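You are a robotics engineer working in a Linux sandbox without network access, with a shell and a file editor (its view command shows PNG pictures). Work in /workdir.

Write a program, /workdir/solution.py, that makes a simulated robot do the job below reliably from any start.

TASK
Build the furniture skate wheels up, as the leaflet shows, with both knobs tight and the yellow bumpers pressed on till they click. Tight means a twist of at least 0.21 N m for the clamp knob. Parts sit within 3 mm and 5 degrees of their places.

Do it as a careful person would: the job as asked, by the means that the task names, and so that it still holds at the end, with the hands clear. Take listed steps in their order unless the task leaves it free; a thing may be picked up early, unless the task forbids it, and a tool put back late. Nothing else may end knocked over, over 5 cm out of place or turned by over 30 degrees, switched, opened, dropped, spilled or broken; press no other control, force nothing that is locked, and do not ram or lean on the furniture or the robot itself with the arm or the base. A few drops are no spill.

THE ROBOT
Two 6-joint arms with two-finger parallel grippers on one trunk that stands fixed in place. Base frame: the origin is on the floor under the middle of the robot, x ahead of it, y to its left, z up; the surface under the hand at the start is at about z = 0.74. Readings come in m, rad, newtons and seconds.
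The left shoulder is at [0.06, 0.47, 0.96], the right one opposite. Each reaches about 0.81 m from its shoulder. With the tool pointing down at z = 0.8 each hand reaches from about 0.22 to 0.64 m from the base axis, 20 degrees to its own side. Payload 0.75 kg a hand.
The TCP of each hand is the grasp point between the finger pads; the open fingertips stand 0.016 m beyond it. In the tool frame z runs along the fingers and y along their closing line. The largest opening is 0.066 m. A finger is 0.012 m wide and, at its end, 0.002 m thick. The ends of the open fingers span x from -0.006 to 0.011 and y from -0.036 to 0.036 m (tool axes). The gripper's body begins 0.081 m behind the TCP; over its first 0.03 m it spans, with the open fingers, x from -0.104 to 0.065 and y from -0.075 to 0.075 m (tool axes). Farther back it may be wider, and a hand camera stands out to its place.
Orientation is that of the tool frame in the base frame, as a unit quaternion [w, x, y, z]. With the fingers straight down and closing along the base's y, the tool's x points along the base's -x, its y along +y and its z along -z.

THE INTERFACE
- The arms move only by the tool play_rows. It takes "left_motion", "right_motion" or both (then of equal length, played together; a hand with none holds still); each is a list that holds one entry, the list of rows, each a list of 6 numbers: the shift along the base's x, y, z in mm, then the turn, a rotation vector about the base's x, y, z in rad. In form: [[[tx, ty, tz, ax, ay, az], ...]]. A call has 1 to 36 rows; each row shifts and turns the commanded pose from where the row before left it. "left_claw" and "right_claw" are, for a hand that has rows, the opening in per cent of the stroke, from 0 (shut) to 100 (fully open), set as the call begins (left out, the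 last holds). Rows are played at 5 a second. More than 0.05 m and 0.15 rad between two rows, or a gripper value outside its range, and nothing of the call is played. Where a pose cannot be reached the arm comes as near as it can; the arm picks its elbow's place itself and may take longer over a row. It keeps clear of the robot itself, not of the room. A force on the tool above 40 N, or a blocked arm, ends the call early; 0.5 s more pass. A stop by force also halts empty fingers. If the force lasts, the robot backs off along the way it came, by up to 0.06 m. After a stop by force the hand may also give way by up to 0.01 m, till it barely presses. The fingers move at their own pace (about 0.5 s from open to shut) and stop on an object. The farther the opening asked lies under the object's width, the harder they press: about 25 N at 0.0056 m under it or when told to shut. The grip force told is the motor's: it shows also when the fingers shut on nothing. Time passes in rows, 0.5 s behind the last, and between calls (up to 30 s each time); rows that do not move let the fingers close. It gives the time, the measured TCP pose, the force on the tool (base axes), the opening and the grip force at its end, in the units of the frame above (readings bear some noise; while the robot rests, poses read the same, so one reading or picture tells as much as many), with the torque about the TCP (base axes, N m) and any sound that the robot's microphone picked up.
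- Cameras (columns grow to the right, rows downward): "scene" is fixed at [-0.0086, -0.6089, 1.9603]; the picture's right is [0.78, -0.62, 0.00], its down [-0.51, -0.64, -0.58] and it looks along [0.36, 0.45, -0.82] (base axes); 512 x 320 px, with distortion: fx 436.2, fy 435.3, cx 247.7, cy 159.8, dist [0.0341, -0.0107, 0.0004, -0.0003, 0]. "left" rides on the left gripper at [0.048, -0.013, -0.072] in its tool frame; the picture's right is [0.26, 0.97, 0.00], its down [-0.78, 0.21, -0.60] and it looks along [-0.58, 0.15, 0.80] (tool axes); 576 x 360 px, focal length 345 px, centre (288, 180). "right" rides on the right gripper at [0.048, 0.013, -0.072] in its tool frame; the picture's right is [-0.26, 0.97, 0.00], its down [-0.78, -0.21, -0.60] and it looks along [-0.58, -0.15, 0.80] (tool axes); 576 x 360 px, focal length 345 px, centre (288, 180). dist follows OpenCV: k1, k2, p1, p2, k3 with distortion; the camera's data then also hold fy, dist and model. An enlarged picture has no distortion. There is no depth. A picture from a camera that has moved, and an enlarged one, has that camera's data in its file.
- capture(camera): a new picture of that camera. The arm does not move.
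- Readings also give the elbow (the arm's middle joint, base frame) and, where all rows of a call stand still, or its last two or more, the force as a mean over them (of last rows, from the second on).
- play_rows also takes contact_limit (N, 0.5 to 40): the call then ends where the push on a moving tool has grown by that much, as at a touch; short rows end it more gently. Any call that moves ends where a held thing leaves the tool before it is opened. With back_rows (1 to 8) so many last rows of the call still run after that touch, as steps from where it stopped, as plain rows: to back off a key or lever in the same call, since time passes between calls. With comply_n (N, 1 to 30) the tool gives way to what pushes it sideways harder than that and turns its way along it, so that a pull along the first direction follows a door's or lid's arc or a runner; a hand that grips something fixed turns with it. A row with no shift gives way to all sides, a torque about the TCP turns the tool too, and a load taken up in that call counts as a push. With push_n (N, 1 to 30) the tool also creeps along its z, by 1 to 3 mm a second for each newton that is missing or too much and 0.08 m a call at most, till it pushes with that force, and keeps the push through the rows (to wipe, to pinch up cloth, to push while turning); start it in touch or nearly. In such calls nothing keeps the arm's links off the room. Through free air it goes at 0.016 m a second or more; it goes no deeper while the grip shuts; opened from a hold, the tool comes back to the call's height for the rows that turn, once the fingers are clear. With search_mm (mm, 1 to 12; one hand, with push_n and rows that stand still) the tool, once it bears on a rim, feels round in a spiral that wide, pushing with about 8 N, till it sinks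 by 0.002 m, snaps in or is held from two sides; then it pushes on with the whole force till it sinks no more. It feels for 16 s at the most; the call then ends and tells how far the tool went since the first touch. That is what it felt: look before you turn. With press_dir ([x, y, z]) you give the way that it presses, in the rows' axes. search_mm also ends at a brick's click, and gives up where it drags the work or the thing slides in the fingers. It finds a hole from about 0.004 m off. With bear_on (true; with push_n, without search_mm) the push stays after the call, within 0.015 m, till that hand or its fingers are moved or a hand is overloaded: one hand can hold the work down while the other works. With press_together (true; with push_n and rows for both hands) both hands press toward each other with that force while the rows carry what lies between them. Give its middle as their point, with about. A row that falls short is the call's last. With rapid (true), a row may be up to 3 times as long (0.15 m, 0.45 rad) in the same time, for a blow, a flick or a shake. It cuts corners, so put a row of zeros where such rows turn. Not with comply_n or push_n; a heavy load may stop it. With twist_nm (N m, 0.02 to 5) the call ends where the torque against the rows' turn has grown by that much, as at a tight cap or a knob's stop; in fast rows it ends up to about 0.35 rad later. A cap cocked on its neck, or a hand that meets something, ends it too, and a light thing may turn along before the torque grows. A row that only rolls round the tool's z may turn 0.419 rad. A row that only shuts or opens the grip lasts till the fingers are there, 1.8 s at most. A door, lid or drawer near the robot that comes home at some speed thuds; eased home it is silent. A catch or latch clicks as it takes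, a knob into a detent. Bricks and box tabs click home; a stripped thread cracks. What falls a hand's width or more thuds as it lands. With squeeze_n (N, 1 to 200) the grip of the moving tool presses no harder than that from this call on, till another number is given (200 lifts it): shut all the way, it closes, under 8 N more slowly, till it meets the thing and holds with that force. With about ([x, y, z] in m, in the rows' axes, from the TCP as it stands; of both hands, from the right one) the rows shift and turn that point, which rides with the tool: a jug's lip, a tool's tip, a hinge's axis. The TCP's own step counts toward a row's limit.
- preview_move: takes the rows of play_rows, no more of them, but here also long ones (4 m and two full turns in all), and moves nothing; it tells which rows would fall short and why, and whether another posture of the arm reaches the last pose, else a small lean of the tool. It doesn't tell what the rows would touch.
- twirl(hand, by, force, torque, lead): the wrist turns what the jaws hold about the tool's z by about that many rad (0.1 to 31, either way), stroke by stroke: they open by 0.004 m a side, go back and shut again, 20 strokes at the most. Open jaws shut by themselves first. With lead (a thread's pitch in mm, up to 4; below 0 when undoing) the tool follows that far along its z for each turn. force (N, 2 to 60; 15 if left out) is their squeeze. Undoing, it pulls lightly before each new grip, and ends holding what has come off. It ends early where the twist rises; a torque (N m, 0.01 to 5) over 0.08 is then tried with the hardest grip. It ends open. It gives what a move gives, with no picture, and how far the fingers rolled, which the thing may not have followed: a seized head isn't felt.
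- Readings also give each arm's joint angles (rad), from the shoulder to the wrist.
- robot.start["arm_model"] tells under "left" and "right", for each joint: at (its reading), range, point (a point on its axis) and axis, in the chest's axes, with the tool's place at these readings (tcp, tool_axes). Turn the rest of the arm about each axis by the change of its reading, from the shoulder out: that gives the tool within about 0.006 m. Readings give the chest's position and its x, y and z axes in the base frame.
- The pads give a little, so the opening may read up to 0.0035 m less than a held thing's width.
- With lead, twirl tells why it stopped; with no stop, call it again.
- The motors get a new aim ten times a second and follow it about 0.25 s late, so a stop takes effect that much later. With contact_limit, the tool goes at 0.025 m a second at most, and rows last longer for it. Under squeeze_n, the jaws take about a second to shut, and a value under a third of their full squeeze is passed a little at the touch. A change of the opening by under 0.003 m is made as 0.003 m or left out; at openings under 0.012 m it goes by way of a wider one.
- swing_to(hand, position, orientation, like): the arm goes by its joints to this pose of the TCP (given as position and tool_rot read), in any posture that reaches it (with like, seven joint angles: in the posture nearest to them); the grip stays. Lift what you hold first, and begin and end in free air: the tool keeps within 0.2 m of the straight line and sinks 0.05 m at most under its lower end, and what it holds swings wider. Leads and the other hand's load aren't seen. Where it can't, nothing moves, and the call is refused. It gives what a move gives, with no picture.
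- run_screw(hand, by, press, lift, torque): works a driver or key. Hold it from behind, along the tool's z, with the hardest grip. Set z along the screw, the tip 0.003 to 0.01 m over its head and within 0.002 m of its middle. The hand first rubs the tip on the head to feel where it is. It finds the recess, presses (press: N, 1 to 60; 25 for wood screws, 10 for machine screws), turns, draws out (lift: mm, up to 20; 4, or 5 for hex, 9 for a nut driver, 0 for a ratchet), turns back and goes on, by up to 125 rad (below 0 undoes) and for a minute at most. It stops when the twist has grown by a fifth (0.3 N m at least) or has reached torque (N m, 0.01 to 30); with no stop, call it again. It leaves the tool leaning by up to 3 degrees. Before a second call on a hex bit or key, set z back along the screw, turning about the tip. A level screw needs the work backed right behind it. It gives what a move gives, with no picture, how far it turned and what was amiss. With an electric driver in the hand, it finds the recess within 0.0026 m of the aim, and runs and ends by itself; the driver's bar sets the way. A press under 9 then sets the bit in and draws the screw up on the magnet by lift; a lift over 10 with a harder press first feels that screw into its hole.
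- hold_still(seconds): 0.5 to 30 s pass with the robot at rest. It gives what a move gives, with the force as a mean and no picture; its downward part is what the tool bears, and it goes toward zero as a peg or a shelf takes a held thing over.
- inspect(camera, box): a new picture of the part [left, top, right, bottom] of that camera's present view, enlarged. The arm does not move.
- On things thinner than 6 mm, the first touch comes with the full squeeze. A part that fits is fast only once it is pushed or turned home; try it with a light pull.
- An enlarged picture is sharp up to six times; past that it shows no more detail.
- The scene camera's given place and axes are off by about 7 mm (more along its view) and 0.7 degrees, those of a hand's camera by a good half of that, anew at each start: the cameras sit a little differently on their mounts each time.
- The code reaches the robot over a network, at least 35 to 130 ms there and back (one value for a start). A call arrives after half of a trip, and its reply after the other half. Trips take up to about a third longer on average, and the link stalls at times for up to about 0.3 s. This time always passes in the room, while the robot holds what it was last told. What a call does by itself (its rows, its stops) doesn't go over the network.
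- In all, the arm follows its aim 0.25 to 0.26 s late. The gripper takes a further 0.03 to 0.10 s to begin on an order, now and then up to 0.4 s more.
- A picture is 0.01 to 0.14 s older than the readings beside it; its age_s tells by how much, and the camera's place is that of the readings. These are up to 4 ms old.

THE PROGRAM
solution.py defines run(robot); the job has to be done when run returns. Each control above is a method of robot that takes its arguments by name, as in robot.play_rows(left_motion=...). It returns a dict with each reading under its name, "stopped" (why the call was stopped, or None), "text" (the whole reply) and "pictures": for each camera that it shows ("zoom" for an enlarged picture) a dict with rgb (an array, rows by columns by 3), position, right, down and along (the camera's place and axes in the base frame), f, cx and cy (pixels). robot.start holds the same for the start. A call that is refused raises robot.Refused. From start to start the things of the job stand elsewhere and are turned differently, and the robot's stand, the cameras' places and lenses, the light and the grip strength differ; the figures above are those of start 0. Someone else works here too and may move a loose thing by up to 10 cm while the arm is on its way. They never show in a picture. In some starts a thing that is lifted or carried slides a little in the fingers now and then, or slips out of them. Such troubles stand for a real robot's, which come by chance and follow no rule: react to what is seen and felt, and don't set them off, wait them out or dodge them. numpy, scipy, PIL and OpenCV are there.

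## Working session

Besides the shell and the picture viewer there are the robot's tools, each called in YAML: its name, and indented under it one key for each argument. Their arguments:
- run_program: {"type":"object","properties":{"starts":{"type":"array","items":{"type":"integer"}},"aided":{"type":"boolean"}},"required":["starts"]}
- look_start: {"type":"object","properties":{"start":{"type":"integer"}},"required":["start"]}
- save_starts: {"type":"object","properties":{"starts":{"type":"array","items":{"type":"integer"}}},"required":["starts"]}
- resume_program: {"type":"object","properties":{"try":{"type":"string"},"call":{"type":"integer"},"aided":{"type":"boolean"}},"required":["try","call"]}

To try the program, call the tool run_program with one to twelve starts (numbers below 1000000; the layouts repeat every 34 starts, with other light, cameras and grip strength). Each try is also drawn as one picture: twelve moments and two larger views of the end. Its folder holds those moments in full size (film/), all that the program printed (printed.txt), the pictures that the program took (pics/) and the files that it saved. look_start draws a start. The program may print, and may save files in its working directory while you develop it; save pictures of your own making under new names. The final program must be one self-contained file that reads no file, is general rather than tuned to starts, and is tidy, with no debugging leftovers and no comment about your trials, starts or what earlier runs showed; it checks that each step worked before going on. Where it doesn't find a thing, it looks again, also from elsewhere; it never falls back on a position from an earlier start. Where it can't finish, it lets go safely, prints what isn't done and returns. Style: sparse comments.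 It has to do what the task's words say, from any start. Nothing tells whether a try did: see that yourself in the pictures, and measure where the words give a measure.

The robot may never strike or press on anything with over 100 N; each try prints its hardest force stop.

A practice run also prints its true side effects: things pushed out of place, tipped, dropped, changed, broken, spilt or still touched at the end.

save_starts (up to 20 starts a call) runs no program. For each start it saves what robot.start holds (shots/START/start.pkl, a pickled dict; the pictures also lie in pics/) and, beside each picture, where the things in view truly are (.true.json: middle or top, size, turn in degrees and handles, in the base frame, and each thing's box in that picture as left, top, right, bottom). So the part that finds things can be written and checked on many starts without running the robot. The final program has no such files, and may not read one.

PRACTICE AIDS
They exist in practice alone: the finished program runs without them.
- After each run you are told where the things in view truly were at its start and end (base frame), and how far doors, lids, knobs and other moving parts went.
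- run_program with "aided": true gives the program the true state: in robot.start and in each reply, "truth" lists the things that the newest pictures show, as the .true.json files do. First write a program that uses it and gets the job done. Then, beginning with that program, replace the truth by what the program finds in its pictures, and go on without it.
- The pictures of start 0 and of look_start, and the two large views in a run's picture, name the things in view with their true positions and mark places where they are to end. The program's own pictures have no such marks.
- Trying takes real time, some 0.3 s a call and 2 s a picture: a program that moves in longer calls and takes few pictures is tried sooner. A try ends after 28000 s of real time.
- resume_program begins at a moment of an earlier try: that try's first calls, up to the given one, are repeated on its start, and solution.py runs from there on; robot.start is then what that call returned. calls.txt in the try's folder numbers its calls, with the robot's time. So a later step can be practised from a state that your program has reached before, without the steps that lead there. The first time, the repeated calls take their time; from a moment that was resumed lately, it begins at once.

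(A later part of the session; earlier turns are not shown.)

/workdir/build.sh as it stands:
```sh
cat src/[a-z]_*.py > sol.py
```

```bash
cd /workdir; ls; wc -l src/*; cat src/mk.sh 2>/dev/null || cat mk.sh
```

```text
build.sh
cl.py
collect.py
dev.py
drops.py
ed.py
exlib.py
exp.py
fake.py
grab.py
jointlog.py
kin.py
kin_test.py
lag.py
lib0.py
load.txt
mk.sh
montage.py
noway.py
pics
rect.py
replay.py
runs
shots
show.py
sim.py
simrun.sh
sol.py
solution.py
src
src_old1
src_old2
src_old3
src_old4
start0
states.py
sumry.py
t.py
t2.py
trace.py
truths.py
tt.sh
tv.py
v
views.py
  131 src/a_base.py
  157 src/b_models.py
  156 src/c_vision.py
  304 src/d_kin.py
  369 src/e_find.py
  707 src/f_job.py
 1824 total
sh build.sh; cat sol.py trace.py "$@" > solution.py; python3 -m pyflakes sol.py 2>/dev/null; python3 -c "import ast;ast.parse(open('solution.py').read())"
```

```bash
cd /workdir; cat src/a_base.py; cat src/d_kin.py
```

```text
"""Builds the furniture skate: castors, keeper bars, clamp knobs, corner bumpers."""
import copy

import cv2
import numpy as np
from scipy import ndimage
from scipy.spatial import ConvexHull
from scipy.spatial.transform import Rotation

MM = 0.001
DEG = np.pi / 180
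UP = np.array([0.0, 0.0, 1.0])
HANDS = ("left", "right")


class Setback(Exception):
    """A step did not work; it may be tried again."""


class Astray(Setback):
    """An arm has not got where it was sent."""


class NoWay(Setback):
    """No grasp serves, as things lie now."""


# ---------------------------------------------------------------- geometry

def norm(v):
    return np.linalg.norm(v, axis=-1)


def unit(v):
    return v / norm(v)[..., None]


def exp(w):
    return Rotation.from_rotvec(w).as_matrix()


def log(R):
    return Rotation.from_matrix(R).as_rotvec()


def flip(R):
    return np.swapaxes(R, -1, -2)


def rot(axis, a):
    i, j = (axis + 1) % 3, (axis + 2) % 3
    R = np.zeros(np.shape(a) + (3, 3))
    R[..., axis, axis] = 1
    R[..., i, i] = R[..., j, j] = np.cos(a)
    R[..., j, i], R[..., i, j] = np.sin(a), -np.sin(a)
    return R


def pose(p=(0, 0, 0), R=np.eye(3)):
    T = np.zeros(np.broadcast_shapes(np.shape(p)[:-1], np.shape(R)[:-2]) + (4, 4))
    T[..., :3, :3], T[..., :3, 3], T[..., 3, 3] = R, p, 1
    return T


def inv(T):
    return np.linalg.inv(T)


def apply(T, P):
    """Points moved by one pose or by each of a stack of poses."""
    shift = T[..., :3, 3] if np.ndim(P) == 1 else T[..., None, :3, 3]
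    return np.asarray(P, float) @ flip(T[..., :3, :3]) + shift


def about(R, centre):
    return pose(centre - R @ centre, R)


def twist(x, centre):
    """The motion that turns by x[3:] about centre and shifts by x[:3]."""
    return pose(x[:3]) @ about(exp(x[3:]), centre)


def gap(A, B):
    """Shift and turn from pose A to pose B."""
    return np.concatenate([B[..., :3, 3] - A[..., :3, 3], log(B[..., :3, :3] @ flip(A[..., :3, :3]))], -1)


def nudged(T, d):
    return pose(T[..., :3, 3] + d[..., :3], exp(d[..., 3:]) @ T[..., :3, :3])


def between(A, B, n):
    return nudged(A, np.outer(np.linspace(0, 1, n + 1), gap(A, B)))


def raised(T, dz):
    return pose(np.multiply.outer(dz, UP)) @ T


def wrap(a, period=2 * np.pi):
    return (a + period / 2) % period - period / 2


def yaw_of(T):
    return np.arctan2(T[1, 0] - T[0, 1], T[0, 0] + T[1, 1])


def lean_of(T):
    return np.arccos(np.clip(T[2, 2], -1, 1))


def spread(shift, turn, R=np.eye(3)):
    """A pose covariance from standard deviations along the axes R."""
    axes = np.kron(np.eye(2), R)
    return axes @ np.diag(np.r_[np.broadcast_to(shift, 3), np.broadcast_to(turn, 3)] ** 2) @ axes.T


def lever(arm):
    """Carries a shift and turn over to a point that lies arm farther on."""
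    L = np.eye(6)
    L[:3, 3:] = np.cross(np.eye(3), arm).T
    return L


def grid(*axes):
    return np.stack(np.meshgrid(*axes, indexing="ij"), -1).reshape(-1, len(axes))


def ramp(x, lo, hi):
    return np.clip((x - lo) / (hi - lo), 0, 1)


# ---------------------------------------------------------------- arm

STIFFNESS = np.array([43, 265, 227, 10.4, 37, 10.4])
PLAY = np.array([2, 15, 9, 4, 4.5, 4]) / 1000
NIMBLE = np.array([1, 0, 0, 0.4, 1, 0])
DOWNWARD = np.r_[-UP, 0, 0, 0]


class Chain:
    """The kinematics of one arm. With all joints at zero it points straight up."""

    def __init__(self, model, chest):
        real = [i for i, axis in enumerate(model["axis"]) if norm(np.array(axis)) > 0.5]
        T, points, signs = np.eye(4), [], []
        for i, k in zip(real, (2, 1, 1, 2, 1, 2)):
            point, axis = np.array(model["point"][i]), np.array(model["axis"][i])
            points.append(apply(T, point))
            signs.append(np.sign((T[:3, :3] @ axis)[k]))
            T = T @ about(exp(-model["at"][i] * unit(axis)), point)
        self.shoulder = points[1] + np.round(chest, 3)
        upper = (points[2] - points[1]) * (1, 0, 1)
        self.upper, self.kink = norm(upper), np.arctan2(upper[0], upper[2])
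        self.fore = points[4][2] - points[2][2]
        self.hand = apply(T, model["tcp"])[2] - points[4][2]
        self.limits = np.sort(np.array(model["range"])[real] * np.array(signs)[:, None], axis=1)

    def frames(self, q):
        """The tool's pose, and a point on and the direction of each joint's axis."""
        a, b, c, d, e, f = np.moveaxis(q, -1, 0)
        R1 = rot(2, a)
        R3 = R1 @ rot(1, b + c)
        R5 = R3 @ rot(2, d) @ rot(1, e)
        elbow = self.shoulder + (R1 @ rot(1, b + self.kink))[..., 2] * self.upper
        wrist = elbow + R3[..., 2] * self.fore
        points = [self.shoulder, self.shoulder, elbow, wrist, wrist, wrist]
        axes = [UP, R1[..., 1], R1[..., 1], R3[..., 2], R5[..., 1], R5[..., 2]]
        return pose(wrist + R5[..., 2] * self.hand, R5 @ rot(2, f)), points, axes

    def tool(self, q):
        return self.frames(q)[0]

    def wrist_ahead(self, q):
        reach = self.upper * np.sin(q[..., 1] + self.kink) + self.fore * np.sin(q[..., 1] + q[..., 2])
        return self.shoulder[0] + reach * np.cos(q[..., 0])

    def jacobian(self, q):
        T, points, axes = self.frames(q)
        return np.c_[np.cross(axes, T[:3, 3] - np.array(points)), axes].T

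    def joints(self, T, least_bend=0.22):
        """The joint angles for a tool pose; beyond its reach the arm is stretched toward it."""
        w = T[..., :3, 3] - T[..., :3, 2] * self.hand - self.shoulder
        cosine = (norm(w) ** 2 - self.upper ** 2 - self.fore ** 2) / (2 * self.upper * self.fore)
        bend = np.arccos(np.clip(cosine, -1, np.cos(least_bend)))
        waist = np.arctan2(w[..., 1], w[..., 0])
        slope = (np.arctan2(norm(w[..., :2]), w[..., 2])
                 - np.arctan2(self.fore * np.sin(bend), self.upper + self.fore * np.cos(bend)))
        M = flip(rot(2, waist) @ rot(1, slope + bend)) @ T[..., :3, :3]
        return np.stack([waist, slope - self.kink, bend + self.kink, np.arctan2(M[..., 1, 2], M[..., 0, 2]),
                         np.arccos(np.clip(M[..., 2, 2], -1, 1)), np.arctan2(M[..., 2, 1], -M[..., 2, 0])], -1)


def aim(p, heading, tilt):
    """A tool pose that leans by tilt toward heading, with the camera on its upper side."""
    return pose(p, rot(2, heading) @ rot(1, np.pi - tilt) @ rot(2, np.pi))


class Arm:
    """One arm with its hand and camera. Poses are true ones, in the deck's frame.

    The joints lag behind their aim by their friction, so the aim is led ahead by as much.
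    The readings' errors are learnt from where the bench shows in the pictures."""

    def __init__(self, robot, side):
        self.robot, self.side, self.sign = robot, side, 1 if side == "left" else -1
        self.chain = Chain(robot.start["arm_model"][side], robot.start["chest position"])
        self.bounds = self.chain.limits + (0.04, -0.04)
        self.bounds[2:5, 0] = -np.inf, -2.0, 0.2
        self.bounds[3, 1] = 2.0
        self.clicks, self.tried = [], []
        self.take(robot.start)
        plumb = pose(self.read[:3, 3], rot(1, np.pi))
        self.command = plumb if norm(gap(self.read, plumb)) < 4 * DEG else self.read
        self.offset, self.lead = np.zeros(6), np.zeros(6)
        self.base, self.zero, self.tip = np.eye(4), np.zeros(6), np.eye(4)
        self.cov = np.diag(np.r_[0.01, 0.015, 0.02, 0.04, 0.04, 0.05, [2 * MM] * 3, [0.01] * 3,
                                 0.02, 0.02, 0.006, 0.003, 0.003, 0.04] ** 2)
        self.mount = inv(self.read) @ View(robot.start["pictures"][side]).T
        self.cast, self.slip, self.held = np.zeros(2), np.eye(4), None

    # ---- where it is

    def take(self, reply):
        w, x, y, z = reply[self.side + "_tool_rot"]
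        self.read = pose(reply[self.side + "_position"], Rotation.from_quat([x, y, z, w]).as_matrix())
        self.q = self.chain.joints(self.read, 0)
        self.width, self.bearing = reply[self.side + "_gripper_width"], reply[self.side + "_force"][2] > 18
        self.torque = (UP - self.read[:3, 2]) @ reply[self.side + "_wrist_torque"] / 2
        if any(sound in str(reply.get("heard")) for sound in ("snap", "click")):
            self.clicks.append(self.tool()[:2, 3])
        return reply

    def tool(self, q=None):
        return self.slip @ self.base @ self.chain.tool((self.q if q is None else q) + self.zero) @ self.tip

    def joints(self, T):
        return self.chain.joints(inv(self.slip @ self.base) @ T @ inv(self.tip)) - self.zero

    def bend(self, q):
        return q[..., 2] + self.zero[2] - self.chain.kink

    def spare(self, q):
        """How far the joints are from the bounds that they are kept within, and the wrist from the trunk."""
        inside = np.minimum(q - self.bounds[:, 0], self.bounds[:, 1] - q).min(-1)
        return np.min([inside, self.bend(q) - 0.3, 5 * (self.chain.wrist_ahead(q) - 0.24)], 0)

    def retried(self, poses):
        """A cost for poses that are like those tried before."""
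        return sum(0.7 * ramp(norm(norm((poses - T) * (1, 1, 1, 10))), 0.7, 0) for T in self.tried)

    def sensitivity(self):
        T, turn = self.tool(), np.kron(np.eye(2), self.base[:3, :3])
        return np.c_[turn @ self.chain.jacobian(self.q + self.zero), np.kron(np.eye(2), T[:3, :3]), lever(T[:3, 3])]

    def doubt(self):
        B = self.sensitivity()
        return B @ self.cov @ B.T + spread(1.3 * MM, 0.009)

    def learn(self, T, cov):
        """Takes in the tool's pose as seen; what the model can't explain is kept as slip."""
        self.slip = np.eye(4)
        B, S = self.sensitivity(), self.doubt()
        gain = self.cov @ B.T @ inv(S)
        x = gain @ gap(self.tool(), T)
        self.cov = self.cov - gain @ (S - cov) @ gain.T
        self.zero, self.tip = self.zero + x[:6], self.tip @ twist(x[6:12], np.zeros(3))
        self.base = twist(x[12:], np.zeros(3)) @ self.base
        self.slip = T @ inv(self.tool())

    # ---- moving

    def send(self, goals, may_stop=False, **options):
        """Plays commanded poses as rows; tells whether they were stopped."""
        rows, last = [], self.command
        for goal in goals:
            row, last = gap(last, goal), goal
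            n = int(max(norm(row[:3]) / 0.049, norm(row[3:]) / 0.148)) + 1
            rows += [row * (1000, 1000, 1000, 1, 1, 1) / n] * n
        for batch in np.array_split(np.array(rows), (len(rows) + 35) // 36):
            reply = self.take(self.robot.play_rows(**{self.side + "_motion": [batch.tolist()]}, **options))
            if reply["stopped"]:
                self.lead, self.command = np.zeros(6), self.read
                if may_stop:
                    return True
                raise Setback(reply["stopped"])
        self.command = last
        return False

    def claw(self, width):
        return {self.side + "_claw": float(np.clip(width / 0.066 * 100, 0, 100))}

    def grip(self, width, squeeze=200):
        self.send([self.command], True, squeeze_n=squeeze, **self.claw(width))
        return self.width

    def push(self, force):
        return self.send([self.command] * 6, True, push_n=force, press_dir=[0, 0, -1])

    def rest(self, seconds):
        self.take(self.robot.hold_still(seconds=seconds))

    def note_lag(self):
        due = self.chain.tool(self.q + self.lead * PLAY)
        self.offset = gap(due, self.command)
        if norm(self.offset[:3]) > 45 * MM or norm(self.offset[3:]) > 12 * DEG:
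            self.command, self.offset = due, np.zeros(6)
            raise Astray("the %s arm did not get where it was sent" % self.side)

    def follow(self, path, touching=False, push=0, **options):
        """Plays joint positions, bent by as much as the joints give when they push down with a force.

        In free air, what is left of the lag is learnt."""
        goals = []
        for before, q, force in zip(np.vstack([self.q, path]), path, np.broadcast_to(push, len(path))):
            self.lead = np.clip(self.lead + (q - before) / 0.002, -1, 1)
            give = force * DOWNWARD @ self.chain.jacobian(q) / STIFFNESS
            goals.append(nudged(self.chain.tool(q + self.lead * PLAY + give), self.offset))
        stopped = self.send(goals, **options)
        if not (stopped or touching):
            self.note_lag()
        return stopped

    def trace(self, path, speed, **options):
        """Follows a dense joint path, eased at both ends; speed is in m per row."""
        tools = self.chain.tool(path)
        d = gap(tools[:-1], tools[1:])
        effort = np.max([norm(d[:, :3]) / speed, norm(d[:, 3:]) / 0.135, abs(np.diff(path, axis=0)).max(1) / 0.25], 0)
        s = np.r_[0, np.cumsum(effort + 1e-9)]
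        for n in range(1, 400):
            pace = np.minimum(np.minimum((np.arange(n) + 1) / 1.7, (n - np.arange(n)) / 2.8), 1)
            if pace.sum() >= s[-1]:
                break
        at = np.cumsum(pace) / pace.sum() * s[-1]
        return self.follow(np.stack([np.interp(at, s, q) for q in path.T], 1), **options)

    def bounded(self, path):
        return np.clip(path, *(self.bounds + (-0.03, 0.03)).T)

    def posture(self, poses):
        """The joint path through poses, from the present joint angles on."""
        return np.vstack([self.q, self.bounded(np.unwrap(np.vstack([self.q, self.joints(poses)]), axis=0)[1:])])

    def line(self, T, speed=20 * MM, **options):
        return self.trace(self.posture(between(self.tool(), T, 12)[1:]), speed, **options)

    def descend(self, T):
        """Comes down to T from a fixed height, so that the joints lag alike each time."""
        heights = np.array([40, 40, 31, 21, 13, 6, 2, 0]) * MM
        if self.tool()[2, 3] < T[2, 3] + 25 * MM:
            self.line(raised(self.tool(), T[2, 3] + 25 * MM - self.tool()[2, 3]), 12 * MM, touching=True)
        self.follow(self.posture(raised(T, heights))[1:])

    def steer(self, point, shift, touching=False):
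        """Shifts a point of the hand a little; sideways this takes the waist and wrist alone, which lag least."""
        J, turn = self.chain.jacobian(self.q), self.base[:3, :3].T
        moves = (lever(turn @ (point - self.tool()[:3, 3])) @ J)[:3]
        side, shift = moves[:2] * NIMBLE, turn @ shift
        dq = NIMBLE * (side.T @ np.linalg.solve(side @ side.T + 3e-4 * np.eye(2), shift[:2]))
        if abs(dq[0]) > 0.0005:
            dq[0], self.lead[0] = dq[0] + (np.sign(dq[0]) - self.lead[0]) * PLAY[0], np.sign(dq[0])
        goal = nudged(raised(self.command, shift[2] - moves[2] @ dq), J @ dq)
        self.send(between(self.command, goal, 2)[1:])
        if not touching:
            self.note_lag()

    def ease(self, T, within=1.3 * MM):
        """Steers down to T from just above it, or until the hand bears on something."""
        for n in range(8):
            miss = gap(self.tool(), T)[:3]
            if self.bearing or (norm(miss[:2]) < within and miss[2] > -within) or (n > 3 and miss[2] > -5 * MM):
                break
            self.steer(self.tool()[:3, 3], np.r_[0.8 * miss[:2], np.clip(miss[2], -6 * MM, 0)], True)
        note("eased", self, T)

    def route(self, T):
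        """The joint path up, over everything on the bench, and down to T."""
        cloud = gripper(self.width)
        if self.held:
            cloud = np.vstack([cloud, apply(self.held.grip, self.held.kind.corners)])

        def lifted(poses):
            return raised(poses, np.maximum(CLEAR - apply(poses, cloud)[..., 2].min(-1), 0))

        up = self.posture(between(self.tool(), lifted(self.tool()), 6))
        down = np.unwrap(self.bounded(self.joints(between(T, lifted(T), 6))), axis=0)[::-1]
        across = np.linspace(up[-1], down[0], 40)
        across = across + wrap(self.joints(lifted(self.tool(across))) - across)
        return np.vstack([up, self.bounded(across), down])

    def travel(self, T, **options):
        self.slip = np.eye(4)
        try:
            self.trace(self.route(T), 38 * MM, **options)
        except Astray:
            self.trace(self.route(T), 38 * MM, **options)

    # ---- its camera

    def overview(self, p, height):
        """A pose from which the camera looks down on p."""
        to = p[:2] - apply(self.base, self.chain.shoulder)[:2]
        poses = aim(np.r_[p[:2], height - 0.085], np.arctan2(to[1], to[0]) + self.sign * 0.4, 35 * DEG)
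        poses = pose(np.outer(np.arange(30) * -0.01, np.r_[unit(to), 0])) @ poses
        return poses[np.argmax(self.spare(self.joints(poses)) > 0.02)]

    def viewpoints(self, p):
        """Poses within reach from which the camera looks at p, and the directions it looks from."""
        slant, bearing, roll = grid((10, 25, 40, 50), np.arange(0, 360, 30), np.arange(0, 360, 30)).T * DEG
        cameras = pose(p, rot(2, bearing) @ rot(1, np.pi - slant) @ rot(2, roll)) @ pose(UP * -0.21)
        poses = cameras @ inv(self.mount)
        q, lowest = self.joints(poses), apply(poses, gripper(0.066))[..., 2].min(1)
        fine = (self.spare(q) > 0.05) & (self.bend(q) > 0.65) & (lowest > CLEAR - 5 * MM)
        return poses[fine], -cameras[fine, :3, 2]

    def shoot(self):
        return self.robot.capture(camera=self.side)["pictures"][self.side]

    def view(self, shot):
        self.slip = np.eye(4)
        view = View(shot, self.tool() @ self.mount, self.cast)
        view.screens = [(fingers(self.width + 0.5 * MM), self.tool())]
        return view

    def calibrate(self, shots):
        """Finds the camera's true place on the hand from the fingers in some pictures."""
        views, pair = [View(shot, self.mount) for shot in shots], fingers(self.width)
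        starts = grid((-4, 0, 4), (-4, 0, 4), np.arange(-15, 16, 5)) * MM @ self.mount[:3, :3].T
        fit = max((Fit(views, pair, np.eye(4), spread(5 * MM, 0.004), self.mount[:3, 3], (14, 8, 5, 3), np.r_[d, 0, 0, 0])
                   for d in starts), key=lambda f: f.count)
        if fit.share > 0.4:
            self.mount = inv(fit.T) @ self.mount
        note("mount", self.side, fit.share, fit.x * 1000)
```

```bash
cd /workdir; sed -n 1,360p src/f_job.py
```

```text
# ---------------------------------------------------------------- the job

MAT_TINT = np.array([-0.01, -0.10])
SURVEY = np.array([(-90, 300), (60, 300), (-20, 420), (130, 400), (-170, 250), (110, 200), (-120, 430),
                   (-40, 90), (90, 80), (-190, 80), (-260, 330), (20, 520)]) * MM
PITCH = 1.25 * MM
SNUG, TIGHT = 0.2, 0.47
SURE = 3
SHOVE = 40 * MM


def note(*words):
    pass


class Eyes:
    """Keeps track of the bench and of the parts on it."""

    def __init__(self, robot):
        self.robot = robot
        self.arms = [Arm(robot, side) for side in HANDS]
        self.parts, self.bench, self.active = [], BENCH, None
        self.lost, self.awkward = None, []

    def loose(self, kind=None):
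        held = [arm.held for arm in self.arms]
        return [p for p in self.parts if kind in (None, p.kind) and p.seat is None and p not in held]

    def vacant(self, kind):
        return [seat for seat in kind.seats if not any(p.seat is seat for p in self.parts)]

    def use(self, arm):
        if self.active not in (None, arm):
            self.park(self.active)
        self.active = arm

    def park(self, arm, outward=-0.15):
        q = np.array([outward * arm.sign, -0.25, 1.9, 0, 1.35, np.clip(arm.q[5], -2.7, 2.7)])
        arm.travel(arm.tool(q))

    def look(self, arm, shot=None):
        """A new picture, with the hand's pose set right by what it shows of the bench."""
        view = arm.view(shot or arm.shoot())
        tool, doubt, pair = arm.tool(), arm.doubt(), view.screens[0][0]
        view.screens += [(p.kind.solids, p.T) for p in self.loose()]
        if arm.held:
            view.screens.append((arm.held.kind.solids, tool @ arm.held.grip))
        view.pivot, view.cov, ahead = tool[:3, 3], doubt, view.on_level(view.centre, 0)
        size = np.sqrt(np.trace(view.doubt_at(ahead)[:3, :3]))
        offsets = [(0, 0)] if size < 7 * MM else grid((0, -1, 1), (0, -1, 1)) * min(size, 15 * MM)
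        fit = max((Fit([view], self.bench, np.eye(4), doubt, view.pivot, reaches(view, ahead, 2.5 * size),
                       start=np.r_[d, 0, 0, 0, 0]) for d in offsets), key=lambda f: f.count)
        view.anchored = fit.share > 0.45 and fit.count > 30
        note("look", arm, view, fit)
        if view.anchored:
            view.T, view.cov = inv(fit.T) @ view.T, fit.cov
            arm.learn(inv(fit.T) @ tool, fit.cov)
        view.screens = [(pair, arm.tool()), ([s for s in self.bench if s.bulky], np.eye(4))]
        return view

    def balance(self, arm, view):
        """Takes the camera's colour cast from the mat."""
        P = grid(np.arange(-140, 141, 10), np.arange(-420, 421, 10), [-20]) * MM
        uv = view.project(P)
        u, v = uv[view.holds(uv) & ~view.hidden(P, view.screens)].astype(int).T
        if len(u) > 50:
            arm.cast = np.median(view.tints[v, u], 0) - MAT_TINT

    def scan(self, view, known=()):
        """Brings the list of loose parts up to date, but for the known ones; returns those that the view shows."""
        seen = list(known)
        for kind in KINDS:
            done = [p for p in self.parts if p.kind is kind and (p.seat is not None or p in known)]
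            for outline, p in patches(view, kind, done):
                if not view.holds(outline, 2).all() and any(norm(q.middle - p) < 0.05 for q in self.loose(kind)):
                    continue
                if any(q.rank >= SURE and overlap(silhouette(view, kind, q.T)[0], outline) > 0.85 for q in self.loose(kind)):
                    continue
                fit = find(view, kind, outline, p)
                note("found", kind, view, fit)
                clash = any(norm(q.middle - apply(fit.T, kind.middle)) < 32 * MM for q in self.parts if q.kind is not kind)
                if fit.score > (0.68 if fit.shown > 0.95 else 0.8) and fit.shown > 0.7 and not clash:
                    seen.append(self.enter(kind, fit, known))
        for part in self.loose():
            if part not in seen and self.gone(view, part):
                note("gone", part.kind.name, part.middle)
                self.parts.remove(part)
        return seen

    def gone(self, view, part):
        P = apply(part.T, part.kind.solids[0].corners[::5] / 2 + part.kind.middle / 2)
        uv, others = view.project(P), [(p.kind.solids, p.T) for p in self.loose() if p is not part]
        if not view.holds(uv, 15).all() or view.hidden(P, view.screens + others).any():
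            return False
        u, v = uv.astype(int).T
        return sum(view.maps[s.stuff][v, u].mean() for s in part.kind.body) < 0.08

    def enter(self, kind, fit, known):
        new = Part(kind, fit.T, fit.rank + fit.shown)
        for part in self.loose(kind):
            if norm(part.middle - new.middle) < 26 * MM:
                same = norm(part.middle - new.middle) < 8 * MM
                if part not in known and not (same and part.rank > new.rank):
                    part.T, part.rank, part.checked = new.T, new.rank, False
                return part
        self.parts.append(new)
        return new

    def update(self, view, part):
        """Finds a part again about where it was; tells whether it is there."""
        fit = refind(view, part.kind, part.T)
        note("refit", part.kind, view, fit)
        there = bool(fit.score > 0.62)
        part.T, part.rank = (fit.T, SURE) if there else (part.T, 0)
        return there

    def confirm(self, arm, part):
        view = self.look(arm)
        if not self.update(view, part) and part not in self.scan(view):
            self.lose(part, part.middle)
            raise Setback("it is not where it was put")

    def lose(self, part, near):
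        self.parts, self.lost = [p for p in self.parts if p is not part], near

    def begin(self):
        """Each arm finds its camera's place, the deck, and the parts on its side."""
        for arm in self.arms:
            self.park(arm)
            arm.calibrate([self.robot.start["pictures"][arm.side], arm.shoot()])
        for arm in self.arms:
            self.use(arm)
            for x, y in ((0.5, 0.17), (0.56, 0.1), (0.45, 0.25), (0.58, 0.25)):
                arm.base = np.eye(4)
                arm.travel(arm.overview(np.array([x, y * arm.sign]), 1.14))
                shot = arm.shoot()
                arm.base = inv(find_deck(arm.view(shot)))
                view = self.look(arm, shot)
                if view.anchored:
                    self.balance(arm, view)
                    break
            else:
                raise Setback("the deck was not found")
            for n, at in enumerate(SURVEY[:7]):
                here = [p.kind for p in self.parts if p.T[1, 3] * arm.sign > 0]
                if n >= 2 and all(2 * here.count(kind) >= len(kind.seats) for kind in KINDS):
                    break
                self.survey(arm, at * (1, arm.sign))

    def survey(self, arm, at):
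        self.use(arm)
        arm.travel(arm.overview(at, 0.28), **arm.claw(0.066))
        view = self.look(arm)
        self.scan(view)
        return view

    def search(self, kind, near):
        """Looks about a point, and then all over the bench, until another part of a kind shows."""
        known, studied = [p for p in self.parts if p.kind is kind], []
        places = sorted(np.vstack([SURVEY, SURVEY * (1, -1)]), key=lambda at: (at[1] * near[1] < 0, norm(at - near[:2])))
        for at in [near[:2]] + places:
            arm = self.arms[int(at[1] < 0)]
            view = self.survey(arm, at)
            known = [p for p in known if p in self.parts]
            leads = [(find(view, kind, outline, p).score, p) for outline, p in patches(view, kind, known)]
            for score, p in sorted(leads, key=lambda lead: -lead[0]):
                if score > 0.5 * (kind is KNOBS) - 0.01 and all(norm(p - q) > 25 * MM for q in studied):
                    studied.append(p)
                    if self.study(arm, kind, p, known):
                        return
            if any(p not in known for p in self.loose(kind)):
                return

    def study(self, arm, kind, p, known):
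        """Looks at a patch from several sides; tells whether it is a part, lying in whatever way."""
        poses, sides = arm.viewpoints(p)
        sightings, cost = [], -sides[:, 2]
        for _ in range(5 if len(poses) else 0):
            k = np.argmin(cost + 0.05 * abs(arm.joints(poses) - arm.q).sum(1))
            cost = cost + 2 * ramp(norm(sides - sides[k]), 0.7, 0)
            if room(poses[k, None], gripper(0.066), self.obstacles()) < 0:
                continue
            arm.travel(poses[k])
            view = self.look(arm)
            off = [(norm(hull(outline)[1] - view.project(p)), outline) for outline, _ in patches(view, kind, known)]
            off, outline = min(off, key=lambda pair: pair[0], default=(np.inf, None))
            if off < 70:
                sightings.append((view, outline))
                p = crossing(sightings, p)
            if len(sightings) == 3:
                break
        fit = find_anyhow(sightings, kind, p) if len(sightings) > 1 else None
        note("studied", kind, sightings, fit)
        if not fit or fit.rank < 0.65:
            return False
        part = Part(kind, fit.T, SURE)
        self.parts = [q for q in self.parts if q.kind is not kind or q in known or norm(q.middle - p) > 45 * MM] + [part]
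        if kind is BUMPERS:
            for view, _ in sightings:
                self.orient(view, part)
        return True

    def check_ends(self, arm, part):
        """Looks at an end of a fallen bumper, to tell on which side its hole is."""
        poses = (part.T @ BUMPERS.grasps[::2] @ pose(np.array([60, 0, -100]) * MM)).reshape(-1, 4, 4)
        facing = abs(unit(apply(poses, arm.mount[:3, 3]) - part.middle) @ part.T[:3, 2])
        cost = abs(facing - 0.8) + abs(poses[:, 2, 1]) + (1 + poses[:, 2, 2]) / 2
        fine = (arm.spare(arm.joints(poses)) > 0.05) & (apply(poses, gripper(0.066)[::4])[..., 2].min(1) > 0.03)
        self.use(arm)
        for T in poses[fine][np.argsort(cost[fine])][:30:10]:
            if room(T[None], gripper(0.066), self.obstacles(part)) > 0:
                arm.travel(T, **arm.claw(0.066))
                view = self.look(arm)
                if not self.update(view, part):
                    break
                self.orient(view, part)
                if part.checked:
                    break
        part.checked = True

    def orient(self, view, part):
        end, hole = hollow_face(view, part.T)
        if end and hole != (end < 0):
            part.T = part.T @ about(rot(0, np.pi), BUMPERS.middle)
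        part.checked |= end != 0

    def obstacles(self, part=None):
        fixed = [s for s in self.bench + AROUND if s not in BOARD + DECK[:1]]
        return [(fixed, np.eye(4))] + [(p.kind.solids, p.T) for p in self.loose() if p is not part]


class Planner(Eyes):
    """Chooses the arm, the part and the grasp."""

    def options(self, arm, part, T=None, guide=0.0):
        return Options(arm, part.kind, part.T if T is None else T, self.obstacles(part), T is not None, guide)

    def spots(self, arm, part):
        """Poses on free, flat places in which to set a part down for a new grasp, the handiest first."""
        kind, shoulder = part.kind, apply(arm.base, arm.chain.shoulder)
        P = np.vstack([grid(np.arange(-100, 101, 40), np.r_[-380:-200:40, 220:390:40], [0]),
                       grid([-215], np.arange(-360, 361, 60), [0]), grid((-50, 0, 50), [0], [0])]) * MM
        P = [p for p in P if all(norm((p - q.middle)[:2]) > kind.radius + q.kind.radius + 12 * MM
                                 for q in self.parts if q is not part)]
        P.sort(key=lambda p: abs(norm((p - shoulder)[:2]) - 0.47) + 0.2 * norm(p - part.middle))
        stances = [(np.eye(3), (30, -30, 60, -60, 0) if kind.period == np.pi else (0,))]
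        if lean_of(part.T) > 1:
            stances += [(rot(1, 15 * DEG), (0, 180))] if kind is CASTORS else [
                (R, (180, 150, 210, 90, -90, 0, 30, -30)) for R in kind.falls[:1]]
        if lean_of(part.T) > 2.5:
            stances += [(part.T[:3, :3], (0,))]
        for R, turns in stances:
            for p in P[:8]:
                heading = np.arctan2(p[1] - shoulder[1], p[0] - shoulder[0])
                for turn in turns:
                    yield kind.resting(rot(2, heading + arm.sign * turn * DEG) @ R, p)[0]

    def candidates(self, kind, seat):
        """The parts to choose from for a seat: one that lies in its way, else those on its side, else any."""
        loose = [p for p in self.loose(kind) if not any(p.sits(other) for other in self.vacant(kind))]
        return [p for p in loose if kind.crowds(p.T, seat)] or [p for p in loose if p.T[1, 3] * seat[1, 3] > 0] or loose

    def plan(self, parts, seat):
        """The next transfer toward a seat: its cost, arm, part, goal, and the grasps to pick and to put."""
        best, staged = (np.inf,), []
        for part in parts:
            for arm in self.arms:
                picks, puts = self.options(arm, part), self.options(arm, part, seat, part.kind.guide)
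                cost, first, last = picks.pair(puts)
                best = min(best, (cost + part.burden, arm, part, seat, first, last), key=lambda plan: plan[0])
                staged.append((picks, puts, arm, part))
        if not staged:
            return best
        floor, puts, setter = min(((puts.least(), puts, arm) for _, puts, arm, _ in staged), key=lambda s: s[0])
        for picks, _, arm, part in sorted(staged, key=lambda s: s[0].least() + s[3].burden + (s[2] is not setter)):
            least = picks.least() + floor + part.burden + 2.5 + 3 * part.moves
            for spot in self.spots(setter, part):
                if best[0] <= least + 1:
                    break
                cost, first, last = picks.pair(self.options(arm, part, spot))
                if cost + floor + 2.5 < best[0]:
                    onward = min(self.options(setter, part, spot).pair(puts)[0], 20 + 10 * lean_of(spot))
                    cost += onward + part.burden + 1.5 + 3 * part.moves
                    best = min(best, (cost, arm, part, spot, first, last), key=lambda plan: plan[0])
        return best

    def shoves(self, arm, part):
        """Points and directions for shoving a part, the one that leaves it handiest first."""
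        kind, ranked = part.kind, []
        for heading, shift in grid(np.arange(0, 360, 30), (-35, 0, 35) if kind is BARS else [0]):
            way, point = rot(2, heading * DEG)[:, 0], part.middle + part.T[:3, 0] * shift * MM
            leverage = np.cross(point - part.middle, way)[2] / (25 * MM)
            slide = SHOVE / (1 + leverage ** 2)
            *_, (T, _) = kind.stances(rot(2, slide * leverage / (25 * MM)) @ kind.level(part.T), part.middle + slide * way)
            cost = min(Options(arm, kind, T, self.obstacles(part)).least(), 10)
            ranked.append((cost + 10 * norm(T[:3, 3] - apply(arm.base, arm.chain.shoulder)), point, way))
        return [shove[1:] for shove in sorted(ranked, key=lambda shove: shove[0])]

    def rake(self, arm, part):
        """The tool's poses for the best shove that the shut fingertips have the reach and the room for."""
        cloud, bodies = gripper(0), self.obstacles(part)
        hands = grasps(0, 0, np.arange(0, 61, 10), np.arange(0, 360, 15), rolls=(0, 90, -90)).reshape(-1, 1, 4, 4)
        for point, way in self.shoves(arm, part):
            poses = pose(point * (1, 1, 0) + UP * TABLE_Z + np.outer(np.arange(-70, 41, 5) * MM, way)) @ hands
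            poses = poses[arm.spare(arm.joints(poses[:, 14])) > 0]
            cost = 2 * poses[:, 0, 2, 2] + abs(poses[:, 0, 2, 1]) + abs(arm.joints(poses[:, 14])[:, 5]) / 3
            for stroke in poses[np.argsort(cost)]:
                P = apply(stroke, cloud)
                stroke = raised(stroke, (ground(P) - P[..., 2]).max(1) + 3 * MM)
                first = np.argmax(room(stroke, cloud, [(part.kind.solids, part.T)]) < 0) - 1
                stroke = stroke[first:first + 11]
                if (first >= 0 and arm.spare(arm.joints(stroke)).min() > 0 and room(stroke, cloud, bodies).min() > -MM
                        and room(stroke, cloud, [(part.kind.solids, part.T)]).min() < -5 * MM):
                    return stroke
        return None

    def sweep(self, arm, knob, seat):
        """The longest clockwise stroke about a knob, as poses of the tool in the seat's frame."""
        best, bodies = [], self.obstacles(knob)
        for tilt in sorted(range(-50, 51, 5), key=abs):
            poses = grasps(18, 6, [tilt], np.arange(720, 0, -10))[0]
            q = arm.joints(seat @ poses)
            fine = (arm.spare(q) > 0.05) & (arm.spare(arm.joints(raised(seat @ poses, 20 * MM))) > 0.01)
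            fine &= abs(np.diff(q, axis=0, prepend=q[:1])).max(1) < 0.6
            if fine.any():
                fine[fine] = room(seat @ poses[fine], gripper(46 * MM), bodies) > 0
            runs = ndimage.label(fine)[0]
            for k in range(1, runs.max() + 1):
                run = poses[runs == k]
                n = min(len(run) if len(run) < 7 else (len(run) - 1) // 6 * 6 + 1, 19)
                if n > len(best):
                    best = run[(len(run) - n) // 2:][:n]
        return best


class Job(Planner):
    """Handles the parts."""

    def pick(self, arm, part, grasp):
        kind, planned = part.kind, part.T
        self.use(arm)
        arm.travel(planned @ grasp @ BACK_OFF, **arm.claw(kind.opening(grasp)))
        view = self.look(arm)
        there = self.update(view, part)
        if part not in self.scan(view, [part] * there):
            self.lose(part, planned[:3, 3])
            raise Setback("it is no longer where it was")
        if kind is BUMPERS:
            self.orient(view, part)
        T = kind.like(part.T, planned)
        moved, target = gap(planned, T), T @ grasp
        if (norm(moved[:3]) > 12 * MM or norm(moved[3:]) > 12 * DEG or arm.spare(arm.joints(target)) < -0.04
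                or room(target[None], gripper(kind.opening(grasp)), self.obstacles(part)) < -3 * MM):
            raise Setback("it lies otherwise than it seemed")
        arm.line(raised(target, 6 * MM))
        arm.ease(target)
        if arm.bearing:
            arm.line(raised(arm.tool(), 2 * MM), touching=True)
```

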